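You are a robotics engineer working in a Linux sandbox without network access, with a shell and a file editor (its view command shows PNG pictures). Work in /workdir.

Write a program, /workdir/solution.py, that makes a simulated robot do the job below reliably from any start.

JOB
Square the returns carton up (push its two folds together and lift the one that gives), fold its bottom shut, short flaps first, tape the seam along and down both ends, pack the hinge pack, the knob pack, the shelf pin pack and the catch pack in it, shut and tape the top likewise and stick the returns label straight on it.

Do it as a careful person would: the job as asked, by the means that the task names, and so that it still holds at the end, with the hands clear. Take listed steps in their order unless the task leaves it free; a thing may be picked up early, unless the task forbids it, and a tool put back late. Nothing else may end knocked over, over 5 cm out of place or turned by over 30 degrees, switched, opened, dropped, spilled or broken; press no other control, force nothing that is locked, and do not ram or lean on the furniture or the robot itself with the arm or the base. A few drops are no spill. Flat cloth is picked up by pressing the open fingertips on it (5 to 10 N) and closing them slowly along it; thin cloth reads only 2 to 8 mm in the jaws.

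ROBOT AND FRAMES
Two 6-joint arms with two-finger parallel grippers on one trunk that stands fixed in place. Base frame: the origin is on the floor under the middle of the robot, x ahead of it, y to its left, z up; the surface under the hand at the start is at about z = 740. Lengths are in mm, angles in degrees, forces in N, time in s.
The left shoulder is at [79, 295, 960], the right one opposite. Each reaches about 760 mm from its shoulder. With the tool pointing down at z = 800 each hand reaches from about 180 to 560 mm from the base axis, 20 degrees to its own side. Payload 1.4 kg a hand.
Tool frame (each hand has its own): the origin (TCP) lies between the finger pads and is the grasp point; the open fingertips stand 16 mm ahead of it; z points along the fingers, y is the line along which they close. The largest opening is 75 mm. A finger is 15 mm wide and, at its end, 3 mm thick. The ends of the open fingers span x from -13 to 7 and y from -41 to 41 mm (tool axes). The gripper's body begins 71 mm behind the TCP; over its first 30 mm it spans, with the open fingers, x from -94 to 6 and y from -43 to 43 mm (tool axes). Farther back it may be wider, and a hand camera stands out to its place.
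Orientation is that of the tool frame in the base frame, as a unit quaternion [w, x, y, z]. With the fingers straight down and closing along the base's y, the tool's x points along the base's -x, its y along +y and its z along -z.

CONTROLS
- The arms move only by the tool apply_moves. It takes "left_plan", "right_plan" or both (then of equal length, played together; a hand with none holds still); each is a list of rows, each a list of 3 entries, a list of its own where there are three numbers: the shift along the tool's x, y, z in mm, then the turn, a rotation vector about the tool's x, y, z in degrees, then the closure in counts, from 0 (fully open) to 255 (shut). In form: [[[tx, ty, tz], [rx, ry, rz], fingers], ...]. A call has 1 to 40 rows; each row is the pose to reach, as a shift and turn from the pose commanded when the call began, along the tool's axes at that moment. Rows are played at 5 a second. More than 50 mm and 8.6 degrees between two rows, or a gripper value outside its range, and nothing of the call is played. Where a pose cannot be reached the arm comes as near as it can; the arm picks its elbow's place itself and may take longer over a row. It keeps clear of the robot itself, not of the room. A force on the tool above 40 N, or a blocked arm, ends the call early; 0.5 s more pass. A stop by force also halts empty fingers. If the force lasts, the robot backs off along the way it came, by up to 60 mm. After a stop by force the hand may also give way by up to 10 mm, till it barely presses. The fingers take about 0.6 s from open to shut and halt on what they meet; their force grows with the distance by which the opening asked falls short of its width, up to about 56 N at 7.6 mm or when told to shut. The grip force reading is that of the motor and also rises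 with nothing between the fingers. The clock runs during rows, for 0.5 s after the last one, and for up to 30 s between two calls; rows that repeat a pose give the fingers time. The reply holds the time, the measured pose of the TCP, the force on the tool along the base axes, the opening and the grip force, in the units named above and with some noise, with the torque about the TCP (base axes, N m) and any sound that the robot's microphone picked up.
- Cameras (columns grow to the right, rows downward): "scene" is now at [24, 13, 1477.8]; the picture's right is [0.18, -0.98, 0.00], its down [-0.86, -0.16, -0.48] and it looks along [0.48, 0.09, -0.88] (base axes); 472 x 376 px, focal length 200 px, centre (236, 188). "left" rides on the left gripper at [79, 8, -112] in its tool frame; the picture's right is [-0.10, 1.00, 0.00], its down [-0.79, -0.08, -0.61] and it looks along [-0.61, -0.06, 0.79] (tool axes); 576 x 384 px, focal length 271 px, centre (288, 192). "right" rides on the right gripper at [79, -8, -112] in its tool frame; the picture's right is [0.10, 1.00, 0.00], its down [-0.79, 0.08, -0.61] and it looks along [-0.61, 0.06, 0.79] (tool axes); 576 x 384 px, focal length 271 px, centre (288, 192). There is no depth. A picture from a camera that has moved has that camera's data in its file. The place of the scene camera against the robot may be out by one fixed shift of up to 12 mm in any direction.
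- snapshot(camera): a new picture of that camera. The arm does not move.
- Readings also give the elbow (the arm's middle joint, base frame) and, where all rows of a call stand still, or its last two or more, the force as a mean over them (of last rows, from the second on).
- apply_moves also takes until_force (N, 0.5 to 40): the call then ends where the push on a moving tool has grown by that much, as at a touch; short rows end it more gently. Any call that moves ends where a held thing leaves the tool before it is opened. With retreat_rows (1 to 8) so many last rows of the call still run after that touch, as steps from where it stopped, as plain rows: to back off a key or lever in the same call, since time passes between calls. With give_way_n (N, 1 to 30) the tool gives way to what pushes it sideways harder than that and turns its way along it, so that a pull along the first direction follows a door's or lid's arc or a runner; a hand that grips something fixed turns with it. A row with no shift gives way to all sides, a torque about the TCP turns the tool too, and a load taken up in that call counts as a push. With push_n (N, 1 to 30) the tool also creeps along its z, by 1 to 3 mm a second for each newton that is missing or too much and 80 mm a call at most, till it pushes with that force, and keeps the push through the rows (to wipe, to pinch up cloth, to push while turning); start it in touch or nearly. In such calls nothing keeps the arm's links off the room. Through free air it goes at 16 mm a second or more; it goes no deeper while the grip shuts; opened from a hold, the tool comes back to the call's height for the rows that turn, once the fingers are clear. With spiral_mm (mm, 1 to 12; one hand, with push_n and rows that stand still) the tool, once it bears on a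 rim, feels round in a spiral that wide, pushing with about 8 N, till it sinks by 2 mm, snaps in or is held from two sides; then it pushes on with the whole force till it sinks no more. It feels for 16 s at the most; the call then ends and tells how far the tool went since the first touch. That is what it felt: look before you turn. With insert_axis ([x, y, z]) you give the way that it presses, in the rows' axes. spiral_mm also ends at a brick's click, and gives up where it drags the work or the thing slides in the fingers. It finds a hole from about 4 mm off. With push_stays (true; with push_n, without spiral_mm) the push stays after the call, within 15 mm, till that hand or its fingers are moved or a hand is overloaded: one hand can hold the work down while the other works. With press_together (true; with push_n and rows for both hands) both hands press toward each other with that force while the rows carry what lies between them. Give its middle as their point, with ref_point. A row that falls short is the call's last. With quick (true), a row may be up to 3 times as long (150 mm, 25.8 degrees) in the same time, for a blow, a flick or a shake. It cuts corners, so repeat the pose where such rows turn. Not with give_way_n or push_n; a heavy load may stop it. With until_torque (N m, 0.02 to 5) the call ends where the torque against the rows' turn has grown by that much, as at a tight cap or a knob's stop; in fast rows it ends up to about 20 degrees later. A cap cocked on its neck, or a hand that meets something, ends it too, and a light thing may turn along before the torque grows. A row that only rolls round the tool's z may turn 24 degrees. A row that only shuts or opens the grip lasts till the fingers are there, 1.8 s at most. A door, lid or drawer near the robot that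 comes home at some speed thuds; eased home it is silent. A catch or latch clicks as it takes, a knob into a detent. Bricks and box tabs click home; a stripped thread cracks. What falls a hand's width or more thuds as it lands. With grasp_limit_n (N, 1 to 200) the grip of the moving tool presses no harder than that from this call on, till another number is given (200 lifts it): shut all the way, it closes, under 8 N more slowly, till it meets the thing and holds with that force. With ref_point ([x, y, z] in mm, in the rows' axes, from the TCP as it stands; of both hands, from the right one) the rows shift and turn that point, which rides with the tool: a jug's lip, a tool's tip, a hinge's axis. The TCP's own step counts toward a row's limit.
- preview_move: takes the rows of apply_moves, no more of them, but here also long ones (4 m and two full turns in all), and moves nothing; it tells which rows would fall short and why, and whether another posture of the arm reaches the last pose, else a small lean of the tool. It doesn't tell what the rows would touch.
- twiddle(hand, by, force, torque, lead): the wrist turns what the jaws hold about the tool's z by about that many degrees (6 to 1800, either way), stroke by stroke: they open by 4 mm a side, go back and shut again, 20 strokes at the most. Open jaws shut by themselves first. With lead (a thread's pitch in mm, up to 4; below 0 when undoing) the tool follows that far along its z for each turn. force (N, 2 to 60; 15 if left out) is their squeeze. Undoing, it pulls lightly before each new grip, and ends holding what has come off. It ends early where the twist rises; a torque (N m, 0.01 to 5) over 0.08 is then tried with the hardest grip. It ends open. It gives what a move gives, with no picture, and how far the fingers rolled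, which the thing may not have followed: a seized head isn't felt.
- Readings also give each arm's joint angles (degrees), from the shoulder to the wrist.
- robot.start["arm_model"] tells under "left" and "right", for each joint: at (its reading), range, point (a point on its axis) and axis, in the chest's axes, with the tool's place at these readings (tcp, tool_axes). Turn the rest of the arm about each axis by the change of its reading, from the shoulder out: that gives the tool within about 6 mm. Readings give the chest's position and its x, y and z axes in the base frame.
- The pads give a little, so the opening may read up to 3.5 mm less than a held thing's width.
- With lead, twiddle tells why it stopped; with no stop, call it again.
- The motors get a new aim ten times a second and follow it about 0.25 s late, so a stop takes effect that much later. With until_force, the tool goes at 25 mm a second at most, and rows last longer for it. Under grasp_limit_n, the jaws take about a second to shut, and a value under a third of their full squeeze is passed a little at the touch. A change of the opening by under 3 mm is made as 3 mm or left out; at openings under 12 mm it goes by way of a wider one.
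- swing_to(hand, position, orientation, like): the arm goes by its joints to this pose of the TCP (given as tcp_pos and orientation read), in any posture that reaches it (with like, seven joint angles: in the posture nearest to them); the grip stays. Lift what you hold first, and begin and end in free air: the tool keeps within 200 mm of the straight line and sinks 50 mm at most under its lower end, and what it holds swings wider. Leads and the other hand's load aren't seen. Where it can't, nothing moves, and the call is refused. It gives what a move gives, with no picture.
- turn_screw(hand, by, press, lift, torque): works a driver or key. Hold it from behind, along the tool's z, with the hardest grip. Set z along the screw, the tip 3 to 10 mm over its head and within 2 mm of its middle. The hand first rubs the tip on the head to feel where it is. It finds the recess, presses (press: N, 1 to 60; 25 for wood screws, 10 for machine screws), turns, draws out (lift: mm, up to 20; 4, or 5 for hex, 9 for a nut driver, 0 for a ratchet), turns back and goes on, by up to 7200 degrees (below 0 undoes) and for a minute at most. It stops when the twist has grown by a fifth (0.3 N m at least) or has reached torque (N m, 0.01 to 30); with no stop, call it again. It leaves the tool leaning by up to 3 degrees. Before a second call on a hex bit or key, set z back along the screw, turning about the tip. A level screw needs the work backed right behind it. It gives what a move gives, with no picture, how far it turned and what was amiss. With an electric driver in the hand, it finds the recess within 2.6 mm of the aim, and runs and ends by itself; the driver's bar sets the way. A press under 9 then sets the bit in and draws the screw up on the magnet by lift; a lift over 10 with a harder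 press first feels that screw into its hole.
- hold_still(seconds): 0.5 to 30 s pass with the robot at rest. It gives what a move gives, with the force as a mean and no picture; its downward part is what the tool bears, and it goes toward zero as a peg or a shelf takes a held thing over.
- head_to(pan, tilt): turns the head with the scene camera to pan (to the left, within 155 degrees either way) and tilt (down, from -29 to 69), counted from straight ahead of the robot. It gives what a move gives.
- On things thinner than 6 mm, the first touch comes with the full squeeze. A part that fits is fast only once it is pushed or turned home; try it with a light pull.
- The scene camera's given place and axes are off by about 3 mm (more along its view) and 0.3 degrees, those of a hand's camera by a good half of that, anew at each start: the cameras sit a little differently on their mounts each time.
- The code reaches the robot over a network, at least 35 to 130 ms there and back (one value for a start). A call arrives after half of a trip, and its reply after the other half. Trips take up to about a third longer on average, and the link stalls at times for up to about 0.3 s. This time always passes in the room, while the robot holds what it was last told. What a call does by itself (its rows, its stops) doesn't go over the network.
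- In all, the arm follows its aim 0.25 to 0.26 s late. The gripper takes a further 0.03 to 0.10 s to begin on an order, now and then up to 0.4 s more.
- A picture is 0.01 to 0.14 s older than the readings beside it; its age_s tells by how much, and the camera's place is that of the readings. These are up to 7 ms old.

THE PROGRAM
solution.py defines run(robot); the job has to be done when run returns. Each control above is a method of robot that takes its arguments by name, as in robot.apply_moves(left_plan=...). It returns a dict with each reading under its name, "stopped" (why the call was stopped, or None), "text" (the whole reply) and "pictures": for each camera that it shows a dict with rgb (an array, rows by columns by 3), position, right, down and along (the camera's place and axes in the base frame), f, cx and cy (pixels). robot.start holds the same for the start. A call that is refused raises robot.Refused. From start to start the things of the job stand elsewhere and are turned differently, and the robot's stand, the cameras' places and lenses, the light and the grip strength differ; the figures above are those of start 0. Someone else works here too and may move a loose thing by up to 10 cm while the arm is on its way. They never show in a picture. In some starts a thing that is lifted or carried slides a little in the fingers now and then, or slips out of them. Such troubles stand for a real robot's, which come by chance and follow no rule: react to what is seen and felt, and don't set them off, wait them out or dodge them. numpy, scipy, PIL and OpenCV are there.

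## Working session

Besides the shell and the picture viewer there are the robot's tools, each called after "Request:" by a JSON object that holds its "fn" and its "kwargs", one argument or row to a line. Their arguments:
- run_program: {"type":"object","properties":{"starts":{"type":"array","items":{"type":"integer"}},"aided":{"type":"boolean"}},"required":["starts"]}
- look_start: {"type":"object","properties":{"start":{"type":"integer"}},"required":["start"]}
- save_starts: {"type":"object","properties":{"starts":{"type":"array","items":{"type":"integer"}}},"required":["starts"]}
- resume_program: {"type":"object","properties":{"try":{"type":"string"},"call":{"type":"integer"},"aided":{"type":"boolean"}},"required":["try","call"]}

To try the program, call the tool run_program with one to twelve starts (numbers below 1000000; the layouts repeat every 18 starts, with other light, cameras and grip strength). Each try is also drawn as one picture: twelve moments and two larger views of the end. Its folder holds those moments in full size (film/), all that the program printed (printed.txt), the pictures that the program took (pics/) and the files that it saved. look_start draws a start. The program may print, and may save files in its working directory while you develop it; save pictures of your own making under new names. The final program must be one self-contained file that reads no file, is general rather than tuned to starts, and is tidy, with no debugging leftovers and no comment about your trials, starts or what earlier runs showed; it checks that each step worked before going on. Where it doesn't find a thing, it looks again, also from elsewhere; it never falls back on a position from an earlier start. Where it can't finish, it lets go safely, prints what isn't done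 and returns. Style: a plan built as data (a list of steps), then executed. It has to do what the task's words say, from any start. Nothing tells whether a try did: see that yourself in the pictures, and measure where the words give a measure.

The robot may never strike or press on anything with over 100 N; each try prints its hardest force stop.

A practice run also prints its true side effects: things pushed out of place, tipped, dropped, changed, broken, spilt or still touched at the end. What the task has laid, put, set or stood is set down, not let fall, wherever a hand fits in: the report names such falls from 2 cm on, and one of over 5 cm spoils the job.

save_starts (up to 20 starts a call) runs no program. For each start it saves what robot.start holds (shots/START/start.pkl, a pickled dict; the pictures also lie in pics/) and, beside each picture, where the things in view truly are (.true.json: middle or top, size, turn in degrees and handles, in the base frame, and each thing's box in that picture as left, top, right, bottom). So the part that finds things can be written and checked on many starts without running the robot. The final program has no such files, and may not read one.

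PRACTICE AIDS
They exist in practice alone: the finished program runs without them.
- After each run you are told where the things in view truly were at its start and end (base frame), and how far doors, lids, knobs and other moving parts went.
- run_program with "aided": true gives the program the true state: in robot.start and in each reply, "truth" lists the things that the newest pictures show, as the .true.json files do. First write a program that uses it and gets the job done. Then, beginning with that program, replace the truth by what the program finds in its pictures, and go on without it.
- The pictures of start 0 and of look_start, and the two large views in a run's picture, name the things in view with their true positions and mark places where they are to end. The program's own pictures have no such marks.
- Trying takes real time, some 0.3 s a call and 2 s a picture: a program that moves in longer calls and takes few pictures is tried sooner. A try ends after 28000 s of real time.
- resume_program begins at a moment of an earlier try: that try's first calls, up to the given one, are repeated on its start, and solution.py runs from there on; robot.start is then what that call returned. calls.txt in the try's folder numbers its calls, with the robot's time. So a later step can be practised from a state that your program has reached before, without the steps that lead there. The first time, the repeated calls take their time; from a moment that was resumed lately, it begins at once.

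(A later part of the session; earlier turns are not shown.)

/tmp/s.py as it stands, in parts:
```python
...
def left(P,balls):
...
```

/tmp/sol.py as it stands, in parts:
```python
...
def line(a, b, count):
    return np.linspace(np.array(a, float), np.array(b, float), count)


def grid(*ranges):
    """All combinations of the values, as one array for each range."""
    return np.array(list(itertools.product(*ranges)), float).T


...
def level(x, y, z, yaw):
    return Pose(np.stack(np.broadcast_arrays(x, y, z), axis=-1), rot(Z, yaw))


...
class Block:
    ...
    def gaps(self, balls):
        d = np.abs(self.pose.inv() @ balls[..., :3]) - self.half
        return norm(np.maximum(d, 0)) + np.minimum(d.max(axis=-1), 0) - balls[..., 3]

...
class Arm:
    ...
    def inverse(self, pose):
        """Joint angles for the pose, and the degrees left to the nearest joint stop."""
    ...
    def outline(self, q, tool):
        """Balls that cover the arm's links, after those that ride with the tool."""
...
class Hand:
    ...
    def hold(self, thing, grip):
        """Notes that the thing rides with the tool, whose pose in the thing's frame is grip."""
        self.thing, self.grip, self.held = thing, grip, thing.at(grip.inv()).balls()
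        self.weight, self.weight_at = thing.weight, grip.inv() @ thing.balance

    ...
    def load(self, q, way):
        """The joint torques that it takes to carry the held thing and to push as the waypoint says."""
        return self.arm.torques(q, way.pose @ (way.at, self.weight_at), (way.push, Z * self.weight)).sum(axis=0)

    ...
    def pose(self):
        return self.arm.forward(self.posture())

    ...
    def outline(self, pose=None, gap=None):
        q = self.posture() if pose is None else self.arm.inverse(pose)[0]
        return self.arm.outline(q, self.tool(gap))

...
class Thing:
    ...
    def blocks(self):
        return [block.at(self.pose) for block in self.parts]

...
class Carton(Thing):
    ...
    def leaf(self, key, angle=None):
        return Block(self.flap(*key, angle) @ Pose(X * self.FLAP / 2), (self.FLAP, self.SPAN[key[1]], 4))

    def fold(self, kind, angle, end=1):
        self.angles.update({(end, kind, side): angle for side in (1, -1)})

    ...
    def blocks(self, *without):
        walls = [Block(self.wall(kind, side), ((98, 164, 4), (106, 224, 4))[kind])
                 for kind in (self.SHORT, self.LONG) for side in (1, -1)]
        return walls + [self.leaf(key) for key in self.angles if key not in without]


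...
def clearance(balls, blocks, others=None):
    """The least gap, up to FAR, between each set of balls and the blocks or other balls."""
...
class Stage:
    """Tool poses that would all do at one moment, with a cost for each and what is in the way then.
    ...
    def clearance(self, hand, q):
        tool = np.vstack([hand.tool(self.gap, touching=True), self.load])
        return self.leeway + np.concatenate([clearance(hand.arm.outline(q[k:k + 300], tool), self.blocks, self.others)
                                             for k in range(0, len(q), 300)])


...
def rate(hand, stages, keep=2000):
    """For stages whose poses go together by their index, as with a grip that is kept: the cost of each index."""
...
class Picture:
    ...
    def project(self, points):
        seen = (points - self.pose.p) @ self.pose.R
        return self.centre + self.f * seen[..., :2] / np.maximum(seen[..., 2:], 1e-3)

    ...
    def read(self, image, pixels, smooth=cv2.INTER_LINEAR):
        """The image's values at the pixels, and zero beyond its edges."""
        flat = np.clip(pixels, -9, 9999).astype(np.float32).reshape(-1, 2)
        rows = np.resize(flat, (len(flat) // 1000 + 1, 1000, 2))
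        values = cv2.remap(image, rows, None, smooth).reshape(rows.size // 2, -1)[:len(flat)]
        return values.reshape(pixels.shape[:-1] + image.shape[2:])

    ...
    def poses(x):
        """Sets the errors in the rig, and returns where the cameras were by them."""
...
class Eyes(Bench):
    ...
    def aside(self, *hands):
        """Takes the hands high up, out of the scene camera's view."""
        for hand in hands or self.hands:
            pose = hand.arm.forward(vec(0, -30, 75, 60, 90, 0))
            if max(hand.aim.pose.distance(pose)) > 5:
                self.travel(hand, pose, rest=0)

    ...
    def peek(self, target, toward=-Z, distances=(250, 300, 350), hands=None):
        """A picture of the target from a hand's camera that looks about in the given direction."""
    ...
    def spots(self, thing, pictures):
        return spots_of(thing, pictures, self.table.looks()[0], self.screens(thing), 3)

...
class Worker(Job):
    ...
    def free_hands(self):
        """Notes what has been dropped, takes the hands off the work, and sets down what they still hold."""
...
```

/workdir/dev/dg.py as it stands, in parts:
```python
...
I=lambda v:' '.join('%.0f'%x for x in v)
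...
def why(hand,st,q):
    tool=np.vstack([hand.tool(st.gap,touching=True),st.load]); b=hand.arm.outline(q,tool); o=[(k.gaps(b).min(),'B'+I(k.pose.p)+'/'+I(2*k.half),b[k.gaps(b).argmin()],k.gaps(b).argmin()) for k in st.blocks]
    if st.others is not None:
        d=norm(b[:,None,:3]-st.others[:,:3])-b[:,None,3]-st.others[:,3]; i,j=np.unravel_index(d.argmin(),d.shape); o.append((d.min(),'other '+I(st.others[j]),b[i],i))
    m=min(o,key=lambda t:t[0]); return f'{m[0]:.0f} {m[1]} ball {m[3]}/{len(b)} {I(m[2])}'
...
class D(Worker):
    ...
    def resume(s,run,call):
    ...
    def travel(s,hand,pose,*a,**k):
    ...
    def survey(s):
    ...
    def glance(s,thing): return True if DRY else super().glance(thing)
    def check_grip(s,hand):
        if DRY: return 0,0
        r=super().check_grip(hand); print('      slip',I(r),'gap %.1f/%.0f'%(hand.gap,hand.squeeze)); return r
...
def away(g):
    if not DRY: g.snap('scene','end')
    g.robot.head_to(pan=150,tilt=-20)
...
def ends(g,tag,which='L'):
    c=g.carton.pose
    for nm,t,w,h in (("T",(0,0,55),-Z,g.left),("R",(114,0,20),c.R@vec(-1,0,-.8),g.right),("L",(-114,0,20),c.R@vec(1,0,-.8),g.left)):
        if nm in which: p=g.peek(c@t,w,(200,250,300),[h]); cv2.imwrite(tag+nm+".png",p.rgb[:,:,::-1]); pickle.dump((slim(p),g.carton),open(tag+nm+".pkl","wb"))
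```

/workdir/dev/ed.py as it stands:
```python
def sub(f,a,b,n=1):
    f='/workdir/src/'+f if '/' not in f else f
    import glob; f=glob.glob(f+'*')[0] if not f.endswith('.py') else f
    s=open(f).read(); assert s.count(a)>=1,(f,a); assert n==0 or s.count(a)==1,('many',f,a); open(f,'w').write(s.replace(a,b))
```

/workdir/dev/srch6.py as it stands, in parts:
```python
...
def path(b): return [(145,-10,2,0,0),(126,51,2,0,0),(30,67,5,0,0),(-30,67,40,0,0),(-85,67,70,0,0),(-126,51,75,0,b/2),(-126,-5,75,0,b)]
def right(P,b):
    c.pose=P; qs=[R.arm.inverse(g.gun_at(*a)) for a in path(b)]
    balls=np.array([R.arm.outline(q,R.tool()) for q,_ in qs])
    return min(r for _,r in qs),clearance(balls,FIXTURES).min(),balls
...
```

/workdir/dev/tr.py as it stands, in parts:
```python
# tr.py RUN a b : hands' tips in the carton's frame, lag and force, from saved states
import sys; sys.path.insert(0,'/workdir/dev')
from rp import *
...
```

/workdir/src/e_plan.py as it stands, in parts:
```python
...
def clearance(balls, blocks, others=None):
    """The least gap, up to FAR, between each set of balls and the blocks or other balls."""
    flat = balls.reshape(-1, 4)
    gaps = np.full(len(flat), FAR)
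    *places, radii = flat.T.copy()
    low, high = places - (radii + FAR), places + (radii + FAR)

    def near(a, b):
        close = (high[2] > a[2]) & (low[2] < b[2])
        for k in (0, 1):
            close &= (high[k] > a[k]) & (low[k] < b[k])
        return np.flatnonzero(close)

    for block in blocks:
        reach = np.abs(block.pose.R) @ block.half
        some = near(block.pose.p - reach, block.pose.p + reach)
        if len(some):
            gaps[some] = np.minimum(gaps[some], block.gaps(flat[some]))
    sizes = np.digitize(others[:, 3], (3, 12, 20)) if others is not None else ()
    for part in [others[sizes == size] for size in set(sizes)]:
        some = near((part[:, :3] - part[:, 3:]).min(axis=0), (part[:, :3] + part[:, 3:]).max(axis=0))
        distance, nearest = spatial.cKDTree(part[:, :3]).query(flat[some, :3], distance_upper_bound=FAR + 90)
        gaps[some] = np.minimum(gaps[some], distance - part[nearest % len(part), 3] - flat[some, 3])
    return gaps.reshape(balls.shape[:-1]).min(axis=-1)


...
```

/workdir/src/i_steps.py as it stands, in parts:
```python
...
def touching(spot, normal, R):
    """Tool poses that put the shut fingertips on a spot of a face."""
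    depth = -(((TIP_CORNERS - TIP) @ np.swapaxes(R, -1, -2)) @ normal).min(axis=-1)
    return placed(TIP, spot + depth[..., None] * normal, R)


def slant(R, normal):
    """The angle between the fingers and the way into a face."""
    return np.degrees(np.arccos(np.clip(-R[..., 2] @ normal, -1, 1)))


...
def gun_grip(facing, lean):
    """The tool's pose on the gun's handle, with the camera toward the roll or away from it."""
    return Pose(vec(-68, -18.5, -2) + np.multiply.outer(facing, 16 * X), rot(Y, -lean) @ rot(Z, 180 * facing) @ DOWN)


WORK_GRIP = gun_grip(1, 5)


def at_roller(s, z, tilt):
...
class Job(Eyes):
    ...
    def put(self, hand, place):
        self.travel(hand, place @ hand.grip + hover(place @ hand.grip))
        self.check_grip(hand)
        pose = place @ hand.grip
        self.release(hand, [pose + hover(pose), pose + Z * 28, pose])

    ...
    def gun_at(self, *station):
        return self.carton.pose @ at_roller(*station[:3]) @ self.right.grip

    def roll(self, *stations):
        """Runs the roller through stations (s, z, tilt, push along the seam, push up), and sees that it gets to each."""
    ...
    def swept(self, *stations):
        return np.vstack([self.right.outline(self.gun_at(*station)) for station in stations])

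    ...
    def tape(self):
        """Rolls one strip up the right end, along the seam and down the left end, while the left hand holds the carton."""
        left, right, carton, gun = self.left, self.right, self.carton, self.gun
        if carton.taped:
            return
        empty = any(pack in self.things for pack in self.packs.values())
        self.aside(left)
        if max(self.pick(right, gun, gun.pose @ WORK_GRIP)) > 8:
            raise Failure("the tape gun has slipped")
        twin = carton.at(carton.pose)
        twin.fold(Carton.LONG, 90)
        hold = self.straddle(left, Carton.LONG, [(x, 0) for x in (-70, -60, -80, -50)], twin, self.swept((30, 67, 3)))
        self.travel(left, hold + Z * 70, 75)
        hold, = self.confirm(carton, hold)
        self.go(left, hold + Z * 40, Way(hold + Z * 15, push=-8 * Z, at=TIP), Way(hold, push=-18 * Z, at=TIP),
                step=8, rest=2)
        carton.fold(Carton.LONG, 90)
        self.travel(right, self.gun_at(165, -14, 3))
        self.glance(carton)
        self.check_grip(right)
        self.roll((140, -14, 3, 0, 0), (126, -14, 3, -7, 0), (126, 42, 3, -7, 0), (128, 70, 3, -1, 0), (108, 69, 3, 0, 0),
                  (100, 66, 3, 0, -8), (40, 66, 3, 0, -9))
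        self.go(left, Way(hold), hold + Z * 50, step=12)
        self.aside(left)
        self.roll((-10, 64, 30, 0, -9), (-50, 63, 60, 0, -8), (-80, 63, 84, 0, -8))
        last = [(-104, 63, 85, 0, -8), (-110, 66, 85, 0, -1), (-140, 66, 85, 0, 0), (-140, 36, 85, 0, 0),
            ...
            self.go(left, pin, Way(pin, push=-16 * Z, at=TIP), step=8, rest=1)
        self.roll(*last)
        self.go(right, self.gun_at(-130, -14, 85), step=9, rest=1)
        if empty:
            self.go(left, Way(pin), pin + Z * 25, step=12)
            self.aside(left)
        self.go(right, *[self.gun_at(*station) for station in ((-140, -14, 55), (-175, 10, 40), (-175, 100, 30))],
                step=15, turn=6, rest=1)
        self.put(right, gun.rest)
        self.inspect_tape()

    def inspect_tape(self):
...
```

View /tmp/a.png

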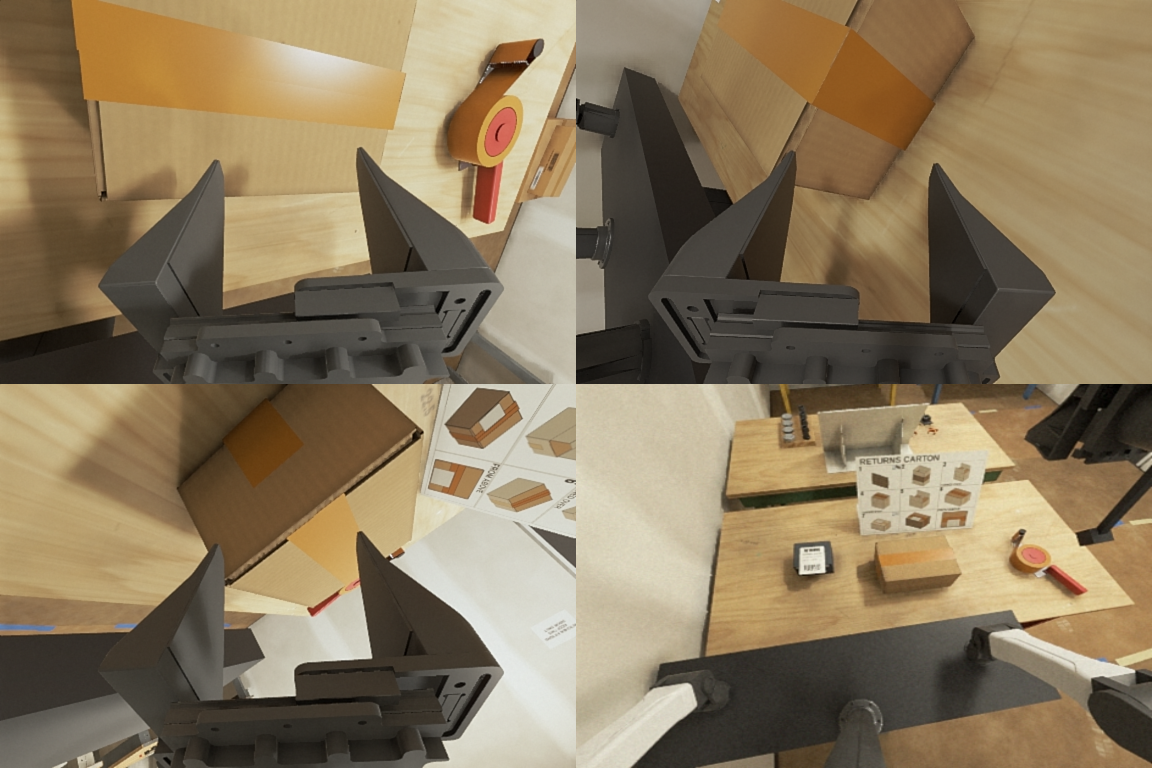

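```bash
cd /workdir; awk '/^STEP 5/,/^STEP 6/' runs/099_start22/log.txt | grep -v "look\|slip" | cut -c1-100; awk '/^STEP 12/,/^STEP 13/' runs/099_start22/log.txt | grep -v "slip"| cut -c1-100; grep -h "snap\|rip" runs/106_start19/calls.txt | tail -12 | cut -c1-150
```

```text
STEP 5 tape the bottom 214
    TEXT 236 ['heard: rip, rip']
   237 first true 102 -0 68 t3 | fk 99 3 70 t3 | aim 100 -0 66 F -0 0 6 c -4 1 -1
    TEXT 238 ['heard: rip']
   239 top true 51 0 67 t5 | fk 47 6 71 t4 | aim 40 -0 66 F 1 -1 3 c -4 1 -1
    TEXT 242 ['heard: rip, rip, rip']
   243 tilted true -4 0 67 t30 | fk -9 4 69 t30 | aim -10 -0 64 F 4 -2 5 c -4 -1 -1
    TEXT 244 ['heard: rip']
   245 tilted true -37 -7 66 t62 | fk -42 -4 69 t62 | aim -50 -0 63 F 4 -1 3 c -4 -1 -1
    TEXT 246 ['heard: rip, rip']
   247 tilted true -70 -6 65 t85 | fk -75 -3 68 t86 | aim -80 -0 63 F 5 -2 4 c -4 -1 -1
    TEXT 250 ['heard: rip']
   251 last true -98 -1 65 t85 | fk -102 1 68 t86 | aim -104 -0 63 F 6 -2 5 c -4 -1 -1
   253 last true -106 -0 65 t83 | fk -112 1 66 t83 | aim -110 -0 66 F 5 -2 -2 c -4 -1 -1
   255 last true -137 -3 63 t82 | fk -142 1 64 t83 | aim -140 -0 66 F 7 -3 -4 c -4 -1 -1
   257 last true -136 -1 36 t84 | fk -141 1 37 t84 | aim -140 -0 36 F 2 -1 -3 c -4 -1 -1
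    TEXT 258 ['heard: rip']
   259 last true -124 -6 28 t84 | fk -125 2 30 t85 | aim -126 -0 36 F -10 2 -6 c 1 -1 -1
    TEXT 260 ['heard: rip']
   261 last true -124 -8 -18 t84 | fk -124 2 -19 t84 | aim -126 -0 -20 F -2 -2 -1 c 1 -0 -1
    TEXT 265 ['heard: snap']
== tape at call 282, clock 550, real 1063, cpu 83
STEP 6 turn the carton over 282
STEP 12 tape the top 583
   look 587 sr 0.78 tape g 343 -660 769 y20 ERR 0 -1 0|-0 0 0 moved 3 0
   look 592 sr 0.80 tape g 340 -662 825 y20 ERR -1 -2 1|0 2 -0 moved 4 1
   look 595 sl 0.83 carton 451 -206 793 y-94 [-0 87 87 45 46] ERR 2 -4 -2|0 0 -1 [0 -1 0 -0 -0] move
   look 600 sl 0.77 carton 449 -208 795 y-94 [-1 79 90 91 91] ERR 0 -5 -0|0 0 -1 [-0 -11 -0 1 2] mov
   look 603 slr 0.77 tape g 438 -413 917 y-130 ERR 0 0 -1|32 -84 -39 tilt88 moved 3 1
    TEXT 604 ['heard: rip']
    TEXT 605 ['heard: rip, snap, rip, rip']
   606 first true 103 -3 68 t3 | fk 100 3 69 t3 | aim 100 -0 66 F 1 -1 6 c -5 -0 0
    TEXT 607 ['heard: rip']
   608 top true 50 1 68 t4 | fk 47 6 70 t4 | aim 40 -0 66 F 1 -2 6 c -5 -0 0
    TEXT 611 ['heard: rip, rip, rip']
   612 tilted true -3 4 66 t30 | fk -6 5 70 t30 | aim -10 -0 64 F 3 -2 6 c -5 -0 0
    TEXT 613 ['heard: rip']
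   614 tilted true -36 -3 65 t62 | fk -40 -3 70 t63 | aim -50 -0 63 F 3 -2 6 c -5 -0 0
    TEXT 615 ['heard: rip, rip']
   616 tilted true -71 -2 64 t85 | fk -75 -2 70 t86 | aim -80 -0 63 F 4 -2 6 c -5 -0 0
  plan l hold the carton: cost 46 room 43 clear 3
    TEXT 618 ['heard: rip']
    TEXT 619 ['heard: rip']
   620 last true -98 2 64 t85 | fk -103 1 69 t86 | aim -104 -0 63 F 3 -1 7 c -5 -0 0
   622 last true -105 3 64 t84 | fk -111 1 67 t84 | aim -110 -0 66 F 5 -2 -1 c -5 -0 0
   624 last true -136 6 61 t82 | fk -142 2 64 t83 | aim -140 -0 66 F 6 -2 -2 c -5 -0 0
   626 last true -136 5 34 t84 | fk -142 1 37 t84 | aim -140 -0 36 F 5 -3 -1 c -5 -0 0
    TEXT 627 ['heard: rip']
   628 last true -126 3 25 t83 | fk -130 4 27 t83 | aim -126 -0 36 F -12 1 -5 c -5 -0 0
    TEXT 629 ['heard: rip, snap, rip']
   630 last true -126 5 -23 t83 | fk -131 5 -23 t83 | aim -126 -0 -20 F -3 -3 -1 c -5 -0 0
    TEXT 634 ['heard: snap']
   look 638 sr 0.81 tape g 344 -665 834 y20 ERR 0 -1 -1|-1 1 -0 tilt2 moved 4 1
   look 645 s 0.72 carton 448 -205 796 y-93 [0 90 90 90 90] moved 3 1
== tape at call 652, clock 1222, real 2367, cpu 145
STEP 13 stick the label on 652
720 1315.6 s snapshot
721 1315.9 s snapshot
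728 1326.0 s snapshot
729 1327.3 s snapshot
730 1327.7 s snapshot
737 1337.6 s snapshot
738 1337.9 s snapshot
739 1338.3 s snapshot
747 1354.1 s snapshot
751 1367.3 s snapshot
755 1379.5 s snapshot
756 1379.6 s snapshot
```

```bash
cd /workdir; ls pics | head -30; ls runs | head -40 | tr '\n' ' '; find . -iname "*leaf*" | head
```

```text
002_start16 003_start16 004_start16 005_start5 006_start5 007_start5 008_start5 009_start5 010_start5 011_start5 012_start5 013_start5 014_start5 015_start5 016_start5 017_start5 018_start5 019_start5 020_start5 021_start5 022_start5 023_start5 024_start5 025_start5 026_start5 027_start5 028_start5 029_start5 030_start5 031_start5 032_start5 033_start5 034_start5 035_start5 036_start5 037_start5 038_start5 039_start5 040_start5 041_start5 ./runs/075_start5/leaf.png
./runs/075_start5/leaf.pkl
```

View /workdir/runs/075_start5/leaf.png

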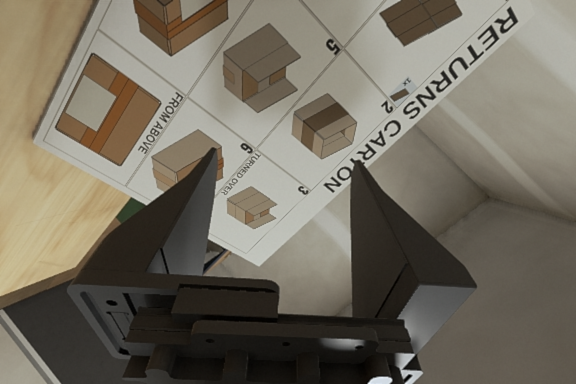

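```bash
cd /workdir; python3 -c "
import cv2,numpy as np
a=cv2.imread('runs/106_start19/eL.png')[0:150,416:576]; a=cv2.resize(cv2.rotate(a,cv2.ROTATE_180),None,fx=4,fy=4,interpolation=cv2.INTER_CUBIC)
b=cv2.imread('runs/075_start5/leaf.png')[0:200,40:260]; b=cv2.resize(cv2.rotate(b,cv2.ROTATE_180),None,fx=3,fy=3,interpolation=cv2.INTER_CUBIC)
cv2.imwrite('/tmp/a.png',np.hstack([a,b]))"
```

```text
(no output)
```

View /tmp/a.png

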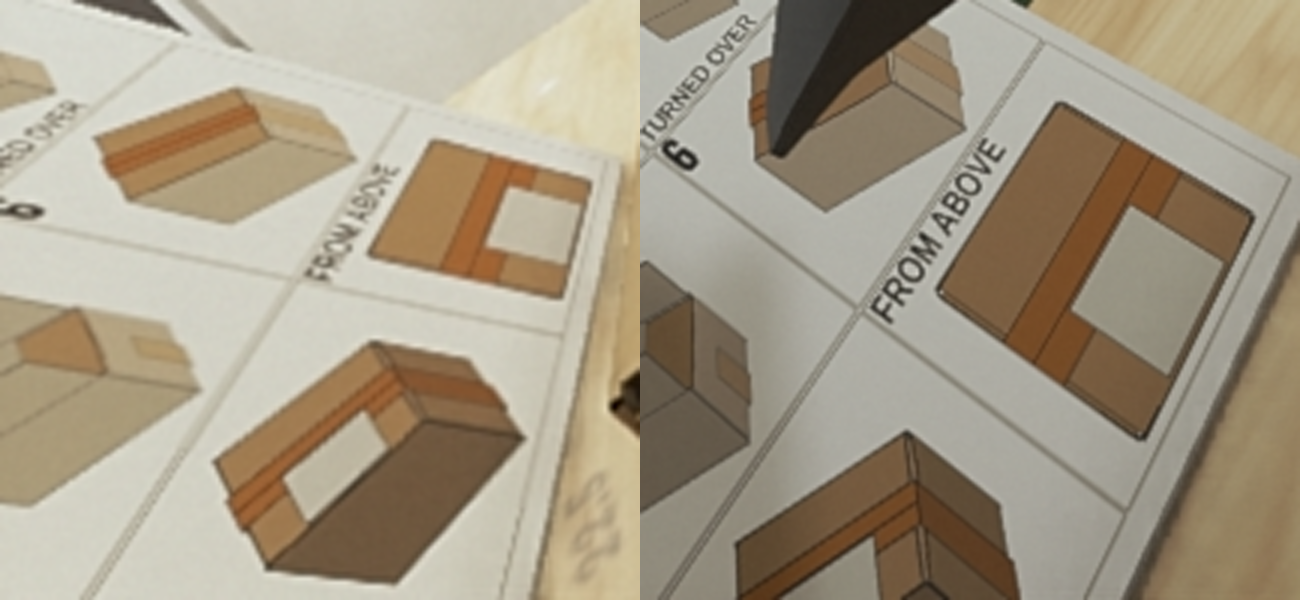

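```bash
cd /workdir; cat > dev/tails.py <<'EOF'
# tails.py pkl... : rectified end walls
import os,sys; os.environ['DRY']='1'; sys.path[:0]=['/workdir/dev']
from dg import *
out=[]
for f in sys.argv[1:]:
    p,c=pickle.load(open(f,'rb')); k=f[-5]
    if k=='T': y,x=np.mgrid[90:-90:-.5,-120:120:.5]; P=np.stack([x,y,0*x+55],-1)
    else: z,y=np.mgrid[70:-70:-.5,-90:90:.5]; P=np.stack([0*y+(114 if k=='R' else -114),y*(1 if k=='R' else -1),z],-1)
    im=p.read(p.rgb,p.project(c.pose@P))[:,:,::-1].copy()
    if k!='T':
        for zz in range(-55,56,10): r=int((70-zz)*2); cv2.line(im,(0,r),(40,r),(255,0,0)); cv2.putText(im,str(zz),(42,r+4),0,.35,(255,0,0))
    out.append(np.pad(im,((0,360-len(im)),(0,4),(0,0))))
cv2.imwrite('/tmp/a.png',np.hstack(out))
EOF
python3 dev/tails.py runs/106_start19/eL.pkl runs/106_start19/eR.pkl runs/106_start19/eT.pkl
```

```text
(no output)
```

View /tmp/a.png

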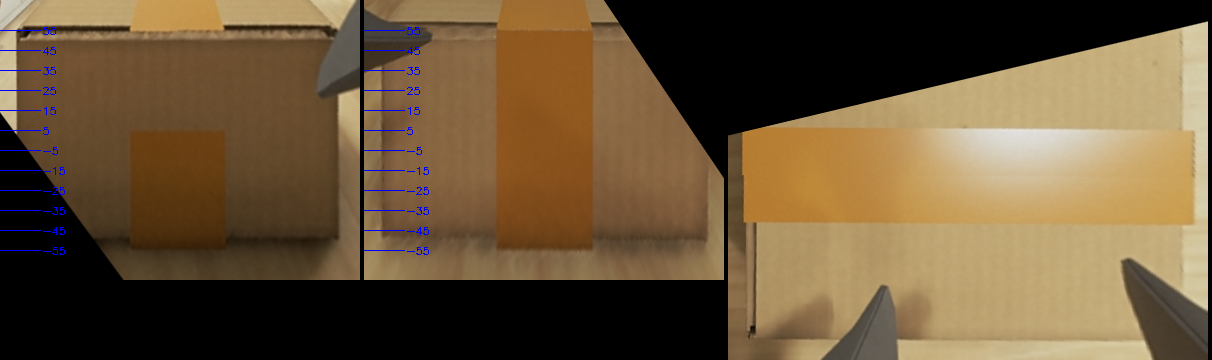

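```bash
cd /workdir/runs/106_start19; python3 -c "
import cv2,numpy as np
o=[cv2.resize(cv2.imread('pics/%d_scene.png'%k)[110:290,40:280],None,fx=2.6,fy=2.6,interpolation=cv2.INTER_CUBIC) for k in (732,740)]
cv2.imwrite('/tmp/a.png',np.hstack(o))"; ls pics | tr '\n' ' ' | cut -c880-1300; python3 - <<'EOF'
import os,sys; os.environ['DRY']='1'; sys.path[:0]=['/workdir/dev']
from dg import *
mem={}
with open('/workdir/runs/106_start19/states.pk','rb') as f:
    while f.peek(1):
        k,v=pickle.load(f); mem[k]=v
for k in (676,678,684):
    T,st=pickle.loads(zlib.decompress(mem[k])); h=st['right']; b=h.outline()
    print(k,I(h.q),I(h.pose().p),I(h.force))
    for nm,bl in [('trunk',TRUNK)]+[(t.name,t.blocks()) for t in st['things'] if t is not h.thing]:
        g=np.min([x.gaps(b) for x in bl],axis=0)
        if g.min()<40: print('   ',nm,'%.0f'%g.min(),g.argmin(),len(b),I(b[g.argmin()]))
EOF
```

```text
738_scene.png 740_scene.json 740_scene.png 747_scene.json 747_scene.png 748_right.json 748_right.png 756_scene.json 756_scene.png 757_scene.json 757_scene.png 758_scene.json 758_scene.png 765_scene.json 765_scene.png 766_scene.json 766_scene.png 767_scene.json 767_scene.png 774_scene.json 774_scene.png 775_scene.json 775_scene.png 776_scene.json 776_scene.png 783_scene.json 783_scene.png 784_scene.json 784_scene.png 7
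676 65 63 89 -52 169 -80 418 75 874 1 4 -6
    trunk 26 477 484 215 42 946 54
    carton 1 460 484 374 -119 818 0
    label feeder 30 315 484 408 30 845 0
678 65 72 83 -58 170 -86 422 73 833 -4 1 7
    trunk 10 476 484 212 28 929 58
    carton 5 468 484 374 -122 825 0
    label feeder -7 313 484 450 22 806 0
684 64 77 78 -66 172 -94 426 72 827 -14 -5 31
    trunk 5 475 484 208 13 935 63
    table 38 479 484 247 94 823 45
    carton 3 460 484 370 -121 780 0
    label feeder -11 313 484 452 20 801 0
```

View /tmp/a.png

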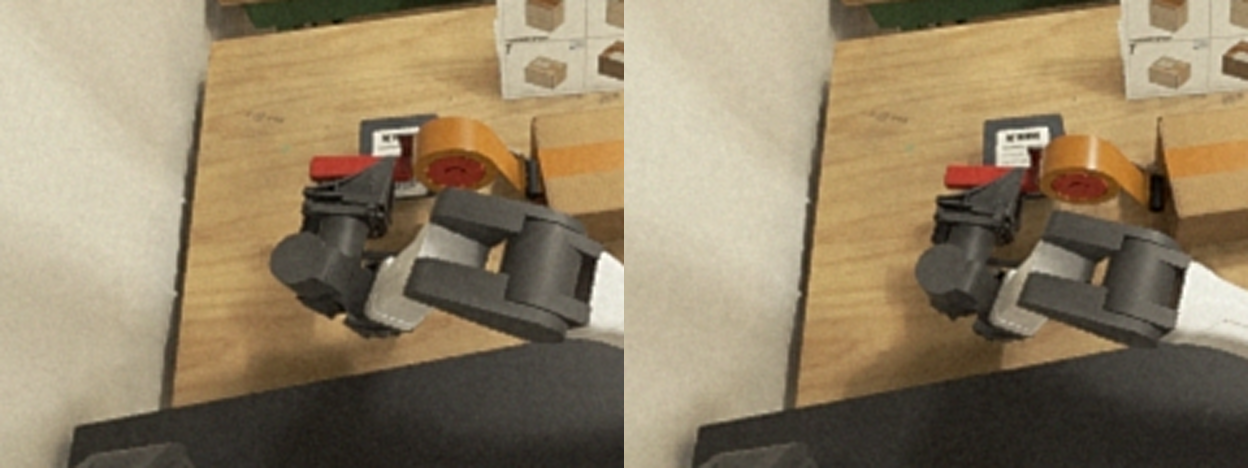

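```bash
cd /workdir; cat > /tmp/t1.py <<'EOF'
import os,sys; os.environ['DRY']='1'; sys.path[:0]=['/workdir/dev','/workdir']
from dg import *
import importlib.machinery as M; dr=M.SourceFileLoader('dr','/workdir/dr').load_module()
g=D(dr.Dry(1)); g.survey(); c=g.carton; c.lean=0; c.fold(0,90); c.fold(1,90); c.fold(0,90,-1); c.fold(1,90,-1)
g.things=[g.table,c,g.gun,g.feeder,g.leaflet]; g.gun.pose=level(350,-660,769,20); g.right.hold(g.gun,WORK_GRIP); g.right.gap=22
for x,y,yaw in [(400,-220,-94),(400,-180,-90),(420,-180,-90),(400,-150,-86),(420,-130,-86),(400,-140,-80)]:
  print(x,y,yaw,end=': ')
  for t in (85,72,62):
    last=[(-80,67,t),(-104,63,t),(-110,66,t),(-140,66,t),(-140,36,t),(-126,36,t),(-126,-12,t)]
    c.pose=level(x,y,795,yaw); others=g.swept(*last); o=[]
    p=g.gun_at(*last[-1]); b=g.right.outline(p)
    R=ATTITUDES[slant(ATTITUDES,Z)<52]; spots=grid(range(-90,91,30),(-66,-45,66)).T
    index,spot=grid(range(len(R)),range(len(spots))).astype(int); top=np.column_stack([spots,np.full(len(spots),55)])
    stage=Stage(c.pose@touching(top[spot],Z,R[index]),slant(R[index],Z)**2/600,g.blocks(),0,others,shifts=[Z*25])
    cost=rate(g.left,[stage],keep=20000)
    print('t%d room %.0f trunk %.0f feed %.0f pin %.0f %s |'%(t,g.right.arm.inverse(p)[1],clearance(b,TRUNK),clearance(b,g.feeder.blocks()),cost.min(),I(spots[spot[cost.argmin()]])),end=' ')
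  print()
EOF
python3 /tmp/t1.py
```

```text
400 -220 -94: t85 room 13 trunk 5 feed -9 pin 1060 -60 66 | t72 room 14 trunk 30 feed 11 pin 1107 -90 -45 | t62 room 16 trunk 40 feed 29 pin 1364 -90 -66 | 
400 -180 -90: t85 room 13 trunk -15 feed 0 pin 3 30 66 | t72 room 14 trunk 12 feed 1 pin 1090 -90 -66 | t62 room 16 trunk 31 feed 10 pin 1186 -90 -66 | 
420 -180 -90: t85 room 15 trunk -3 feed -11 pin 13 -30 -45 | t72 room 16 trunk 25 feed -4 pin 1090 -90 -66 | t62 room 18 trunk 40 feed 7 pin 1198 -90 -66 | 
400 -150 -86: t85 room 14 trunk -32 feed 0 pin 1 -60 -66 | t72 room 15 trunk -6 feed 1 pin 30 -30 -45 | t62 room 16 trunk 16 feed 5 pin 1126 -90 -66 | 
420 -130 -86: t85 room 15 trunk -26 feed -3 pin 0 -90 -66 | t72 room 16 trunk 7 feed -3 pin 20 -30 -66 | t62 room 18 trunk 30 feed -3 pin 1106 -90 -66 | 
400 -140 -80: t85 room 16 trunk -55 feed 6 pin 1 -60 -66 | t72 room 17 trunk -32 feed 7 pin 29 0 -66 | t62 room 19 trunk -2 feed 7 pin 1145 -90 66 | 
```

```bash
cd /workdir; cat > /tmp/t1.py <<'EOF'
import os,sys; os.environ['DRY']='1'; sys.path[:0]=['/workdir/dev','/workdir']
from dg import *
import importlib.machinery as M; dr=M.SourceFileLoader('dr','/workdir/dr').load_module()
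g=D(dr.Dry(1)); g.survey(); c=g.carton; c.lean=0; c.fold(0,90); c.fold(1,90); c.fold(0,90,-1); c.fold(1,90,-1)
g.things=[g.table,c,g.gun,g.feeder,g.leaflet]; g.gun.pose=level(350,-660,769,20); g.right.hold(g.gun,WORK_GRIP); g.right.gap=22
for x,y,yaw in [(400,-220,-94),(400,-200,-90),(400,-180,-90),(420,-180,-90),(400,-150,-86),(420,-130,-86),(380,-200,-98),(380,-170,-98)]:
  print(x,y,yaw,end=': ')
  for last in ([(-140,36,85),(-126,36,85),(-126,-12,70)],[(-140,36,92),(-126,36,92),(-126,-12,76)],[(-140,36,80),(-126,36,80),(-126,-12,66)]):
    c.pose=level(x,y,795,yaw); others=g.swept(*last); o=[]
    p=g.gun_at(*last[-1]); b=g.right.outline(p)
    R=ATTITUDES[slant(ATTITUDES,Z)<52]; spots=grid(range(-90,91,30),(-66,-45,45,66)).T
    index,spot=grid(range(len(R)),range(len(spots))).astype(int); top=np.column_stack([spots,np.full(len(spots),55)])
    stage=Stage(c.pose@touching(top[spot],Z,R[index]),slant(R[index],Z)**2/600,g.blocks(),0,others,shifts=[Z*25])
    cost=rate(g.left,[stage],keep=20000)
    print('room %.0f trunk %.0f feed %.0f pin %.0f %s |'%(g.right.arm.inverse(p)[1],clearance(others,TRUNK),clearance(others,g.feeder.blocks()),cost.min(),I(spots[spot[cost.argmin()]])),end=' ')
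    if last[0][2]==85: q,room=g.left.arm.inverse(stage.poses[cost.argmin()]); w=why(g.left,stage,q)+' room %.0f'%room
  print('\n       ',w)
EOF
python3 /tmp/t1.py
```

```text
400 -220 -94: room 14 trunk 24 feed 15 pin 1 -90 -45 | room 14 trunk 8 feed 3 pin 1 -90 -66 | room 15 trunk 35 feed 22 pin 3 -30 45 | 
        5 other 182 -33 1044 68 ball 181/190 262 44 1122 63 room 33
400 -200 -90: room 15 trunk 7 feed 10 pin 0 -90 -66 | room 14 trunk -7 feed 1 pin 0 -90 -66 | room 16 trunk 17 feed 14 pin 1 -60 -66 | 
        10 other 167 -28 1044 68 ball 180/190 254 66 1113 68 room 23
400 -180 -90: room 14 trunk 5 feed 4 pin 0 -30 -66 | room 14 trunk -12 feed 1 pin 0 -90 -66 | room 15 trunk 17 feed 7 pin 0 -90 -66 | 
        -1 other 167 -17 1037 68 ball 180/190 246 60 1112 68 room 21
420 -180 -90: room 16 trunk 16 feed -2 pin 0 -90 -45 | room 16 trunk -1 feed -6 pin 0 -90 -66 | room 17 trunk 29 feed 3 pin 0 -90 -66 | 
        0 other 168 -41 1057 72 ball 181/190 246 43 1128 63 room 22
400 -150 -86: room 15 trunk -13 feed 4 pin 0 -90 -66 | room 14 trunk -28 feed 1 pin 0 -90 -66 | room 16 trunk -0 feed 0 pin 0 -90 -66 | 
        11 other 144 -32 1056 72 ball 181/190 238 48 1134 63 room 29
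420 -130 -86: room 16 trunk -5 feed -3 pin 0 -90 -66 | room 16 trunk -27 feed -3 pin 0 -90 -66 | room 17 trunk 10 feed -3 pin 0 -60 -66 | 
        5 other 154 -23 1039 72 ball 181/190 231 47 1133 63 room 23
380 -200 -98: room 10 trunk 25 feed 7 pin 1 -90 -66 | room 9 trunk 6 feed -2 pin 0 -90 -45 | room 10 trunk 39 feed 13 pin 3 -30 66 | 
        4 other 184 -18 1034 68 ball 181/190 253 49 1129 63 room 34
380 -170 -98: room 8 trunk 15 feed 1 pin 0 -90 -66 | room 8 trunk -11 feed -0 pin 0 -90 -66 | room 9 trunk 33 feed 3 pin 1 -60 -45 | 
        -1 other 172 -29 1041 72 ball 181/190 246 40 1128 63 room 26
```

```bash
cd /workdir; python3 - <<'EOF'
import sys; sys.path.insert(0,'dev')
from ed import sub
s=open('src/i_steps.py').read()
a=s.index("        self.travel(right, self.gun_at(165, -14, 3))"); b=s.index("        self.put(right, gun.rest)\n        self.inspect_tape()")
s=s[:a]+'''        self.travel(right, self.gun_at(165, TAIL, 3))
        self.glance(carton)
        self.check_grip(right)
        self.roll((140, TAIL, 3, 0, 0), (126, TAIL, 3, -7, 0), (126, 42, 3, -7, 0), (128, 70, 3, -1, 0), (108, 69, 3, 0, 0),
                  (100, 66, 3, 0, -8), (40, 66, 3, 0, -9))
        self.go(left, Way(hold), hold + Z * 50, step=12)
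        self.aside(left)
        self.roll((-10, 64, 30, 0, -9), (-50, 63, 60, 0, -8), (-80, 63, 80, 0, -8), (-104, 63, 80, 0, -8),
                  (-110, 66, 80, 0, -1), (-140, 66, 80, 0, 0), (-140, 36, 80, 0, 0))
        last = (-126, 36, 80, 7, 0), (-126, 12, 73, 7, 0), (-126, -12, 66, 7, 0)
        pin = self.pin(left, grid((-90, -60, -30, 0, 30, 60, 90), (-66, -45, 45, 66)).T, self.swept(*last))
        self.travel(left, pin + Z * 25, 0)
        self.go(left, pin, Way(pin, push=-16 * Z, at=TIP), step=8, rest=1)
        self.roll(*last)
        self.go(right, self.gun_at(-130, -8, 66), step=9, rest=1)
        self.go(left, Way(pin), pin + Z * 25, step=12)
        self.aside(left)
        self.go(right, *[self.gun_at(*station) for station in ((-140, -8, 55), (-175, 10, 40), (-175, 100, 30))],
                step=15, turn=6, rest=1)
'''+s[b:]
s=s.replace('''        empty = any(pack in self.things for pack in self.packs.values())
''','').replace("WORK_GRIP = gun_grip(1, 5)\n","WORK_GRIP = gun_grip(1, 5)\nTAIL = 24\n")
open('src/i_steps.py','w').write(s)
sub('e_',"(3, 12, 20))","(3, 12, 20, 40, 58))")
EOF
cat > solution.py <<'EOF'
import sys; sys.path.insert(0,'/workdir/dev')
from dg import *
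def run(robot):
    g=D(robot); g.cheat=False; g.resume('099_start19',623)
    try: g.tape()
    except Failure as e: print(e); g.free_hands()
    ends(g,'e','TRL'); away(g)
EOF
```

```text
(no output)
```

Request:
{"fn": "resume_program", "kwargs": {
  "try": "099_start19",
  "call": 623,
  "aided": true
}}

```text
start 19: the program crashed; ended at 1255 s after 55 calls; force stops 0; side effects: rc gun is still touched; picture: runs/107_start19/film.png
truly, at the start (base frame, mm): returns carton middle [297.0, -224.0, 742.0], turned -53.0 degrees; hinge pack middle [470.0, 201.0, 760.0], turned -104.0 degrees; returns carton inside top [259.0, -252.0, 823.0], turned -53.0 degrees; knob pack middle [254.0, 265.0, 759.0], turned -139.0 degrees; shelf pin pack middle [241.0, 73.0, 755.0], turned -28.0 degrees; catch pack middle [359.0, 131.0, 757.0], turned 85.0 degrees; returns label middle [464.0, 65.0, 815.0], turned -94.0 degrees; returns carton left wall middle [279.0, -200.0, 748.0], turned to 2.0 degrees (shut 90.0, open 0.0); returns carton left top flap middle [351.0, -146.0, 748.0], turned to 0.0 degrees (shut 90.0, open 0.0); returns carton front top flap middle [372.0, -168.0, 742.0], turned to 0.0 degrees (shut 90.0, open 0.0); returns carton left bottom flap middle [207.0, -254.0, 748.0], turned to 0.0 degrees (shut 90.0, open 0.0); returns carton front bottom flap middle [222.0, -280.0, 742.0], turned to 0.0 degrees (shut 90.0, open 0.0); returns carton back wall middle [392.0, -353.0, 751.0], turned to 178.0 degrees (shut 90.0, open 0.0); returns carton back top flap middle [468.0, -296.0, 751.0], turned to 0.0 degrees (shut 90.0, open 0.0); returns carton back bottom flap middle [317.0, -409.0, 751.0], turned to 0.0 degrees (shut 90.0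, open 0.0); label feeder middle [490.0, 63.0, 777.0], turned -94.0 degrees
truly, at the end (base frame, mm): returns carton middle [482.0, -235.0, 795.0], turned -94.0 degrees; returns label middle [464.0, 65.0, 815.0], turned -94.0 degrees; red tape gun middle [417.0, 36.0, 905.0], turned -94.0 degrees; returns carton left top flap middle [405.0, -159.0, 844.0], turned to 90.0 degrees (shut 90.0, open 0.0); returns carton front top flap middle [441.0, -232.0, 848.0], turned to 90.3 degrees (shut 90.0, open 0.0); returns carton left wall middle [407.0, -118.0, 795.0], turned to 89.6 degrees (shut 90.0, open 0.0); returns carton back top flap middle [359.0, -227.0, 848.0], turned to 90.3 degrees (shut 90.0, open 0.0); label feeder middle [490.0, 63.0, 777.0], turned -94.0 degrees; returns carton back wall middle [318.0, -225.0, 795.0], turned to 90.4 degrees (shut 90.0, open 0.0); carton leaflet middle [685.0, -330.0, 873.0], turned -95.0 degrees
truly, parts that move: returns carton left wall turns from 90 (shut) to 0 (open) degrees: 2 at the start, 2 to 89.6 on the way, 89.6 at the end; returns carton left top flap turns from 90 (shut) to 0 (open) degrees: 0 at the start, 0 to 90 on the way, 90 at the end; returns carton front top flap turns from 90 (shut) to 0 (open) degrees: 0 at the start, 0 to 90.3 on the way, 90.3 at the end; returns carton left bottom flap turns from 90 (shut) to 0 (open) degrees: 0 at the start, 0 to 0 on the way, 0 at the end; returns carton front bottom flap turns from 90 (shut) to 0 (open) degrees: 0 at the start, 0 to 0 on the way, 0 at the end; returns carton back wall turns from 90 (shut) to 0 (open) degrees: 178 at the start, 90.4 to 178 on the way, 90.4 at the end; returns carton back top flap turns from 90 (shut) to 0 (open) degrees: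 0 at the start, 0 to 90.3 on the way, 90.3 at the end; returns carton back bottom flap turns from 90 (shut) to 0 (open) degrees: 0 at the start, 0 to 0 on the way, 0 at the end
Traceback (most recent call last):
  File "solution.py", line 5, in run
    try: g.tape()
         ~~~~~~^^
  File "/workdir/src/i_steps.py", line 723, in tape
    self.travel(left, pin + Z * 25, 0)
    ~~~~~~~~~~~^^^^^^^^^^^^^^^^^^^^^^^
  File "/workdir/dev/dg.py", line 129, in travel
    try: super().travel(hand,pose,*a,**k)
         ~~~~~~~~~~~~~~^^^^^^^^^^^^^^^^^^
  File "/workdir/src/e_plan.py", line 186, in travel
    self.play({hand: ways}, {})
    ~~~~~~~~~^^^^^^^^^^^^^^^^^^
  File "/workdir/dev/dg.py", line 97, in play
    try: super().play(rows,options)
         ~~~~~~~~~~~~^^^^^^^^^^^^^^
  File "/workdir/src/c_rig.py", line 147, in play
    return self.play({hand: [row[hand][1] for row in part[int(short[1]):] + queue] for hand in rows}, options)
           ~~~~~~~~~^^^^^^^^^^^^^^^^^^^^^^^^^^^^^^^^^^^^^^^^^^^^^^^^^^^^^^^^^^^^^^^^^^^^^^^^^^^^^^^^^^^^^^^^^^
  File "/workdir/dev/dg.py", line 97, in play
    try: super().play(rows,options)
         ~~~~~~~~~~~~^^^^^^^^^^^^^^
  File "/workdir/src/c_rig.py", line 147, in play
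    return self.play({hand: [row[hand][1] for row in part[int(short[1]):] + queue] for hand in rows}, options)
           ~~~~~~~~~^^^^^^^^^^^^^^^^^^^^^^^^^^^^^^^^^^^^^^^^^^^^^^^^^^^^^^^^^^^^^^^^^^^^^^^^^^^^^^^^^^^^^^^^^^
  File "/workdir/dev/dg.py", line 97, in play
    try: super().play(rows,options)
         ~~~~~~~~~~~~^^^^^^^^^^^^^^
  File "/workdir/src/c_rig.py", line 147, in play
    return self.play({hand: [row[hand][1] for row in part[int(short[1]):] + queue] for hand in rows}, options)
           ~~~~~~~~~^^^^^^^^^^^^^^^^^^^^^^^^^^^^^^^^^^^^^^^^^^^^^^^^^^^^^^^^^^^^^^^^^^^^^^^^^^^^^^^^^^^^^^^^^^
  File "/workdir/dev/dg.py", line 95, in play
    m=min(hand.arm.inverse(w.pose)[1] for w in ws)
ValueError: min() iterable argument is empty
```

```bash
cd /workdir; ./lg 1 110 | grep -v "look\|slip"; d=$(ls -d runs/* | tail -1); python3 dev/tails.py $d/eL.pkl $d/eR.pkl $d/eT.pkl
```

```text
/workdir/runs/107_start19
   645 roll true 143 -2 29 t3 | fk 140 1 25 t3 | aim 140 0 24 F 3 3 -4 c -4 -1 2
    TEXT 646 ['heard: rip']
   647 roll true 124 -2 29 t2 | fk 126 2 26 t4 | aim 126 -1 23 F 8 1 -5 c -4 -1 2
    TEXT 648 ['heard: rip']
   649 roll true 123 -1 44 t2 | fk 126 1 41 t4 | aim 126 -2 40 F 7 1 -8 c -4 -1 2
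    TEXT 650 ['heard: rip']
   651 roll true 116 -5 71 t0 | fk 116 -3 67 t1 | aim 128 -2 69 F 1 1 -6 c -4 -1 2
   653 roll true 105 -2 74 t2 | fk 103 -0 69 t2 | aim 108 -0 70 F 1 1 -6 c -4 -1 2
   655 roll true 103 -4 67 t2 | fk 102 2 67 t3 | aim 104 -0 66 F -0 -1 4 c -4 -1 2
    TEXT 656 ['heard: rip, rip']
   657 roll true 48 -2 67 t3 | fk 47 2 68 t4 | aim 42 -2 66 F 2 -0 4 c -4 -1 2
    TEXT 660 ['heard: rip, rip, rip']
   661 roll true -4 -0 67 t30 | fk -5 2 69 t31 | aim -10 0 64 F 3 -1 6 c -4 -1 2
    TEXT 662 ['heard: rip']
   663 roll true -37 -8 65 t63 | fk -40 -5 71 t64 | aim -54 -1 63 F 2 -1 4 c -4 -1 2
    TEXT 664 ['heard: rip']
   665 roll true -46 -3 66 t62 | fk -50 -1 71 t63 | aim -61 3 63 F 4 -1 5 c -4 -1 2
    TEXT 666 ['heard: rip, rip']
   667 roll true -83 -1 63 t81 | fk -87 -0 71 t83 | aim -91 3 63 F 5 -1 6 c -4 -1 2
    TEXT 668 ['heard: rip']
   669 roll true -102 1 65 t81 | fk -107 2 71 t82 | aim -110 3 63 F 4 -1 6 c -4 -1 2
   671 roll true -106 2 65 t81 | fk -112 2 69 t81 | aim -114 2 66 F 2 1 -2 c -4 -1 2
   673 roll true -141 5 59 t77 | fk -146 3 62 t78 | aim -143 1 66 F 4 -2 -1 c -4 -1 2
   675 roll true -138 1 33 t78 | fk -143 0 37 t79 | aim -138 -2 39 F 0 0 -2 c -4 -1 2
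Traceback (most recent call last):
  File "/workdir/dev/tails.py", line 6, in <module>
    p,c=pickle.load(open(f,'rb')); k=f[-5]
                    ~~~~^^^^^^^^
FileNotFoundError: [Errno 2] No such file or directory: 'runs/107_start19/eL.pkl'
```

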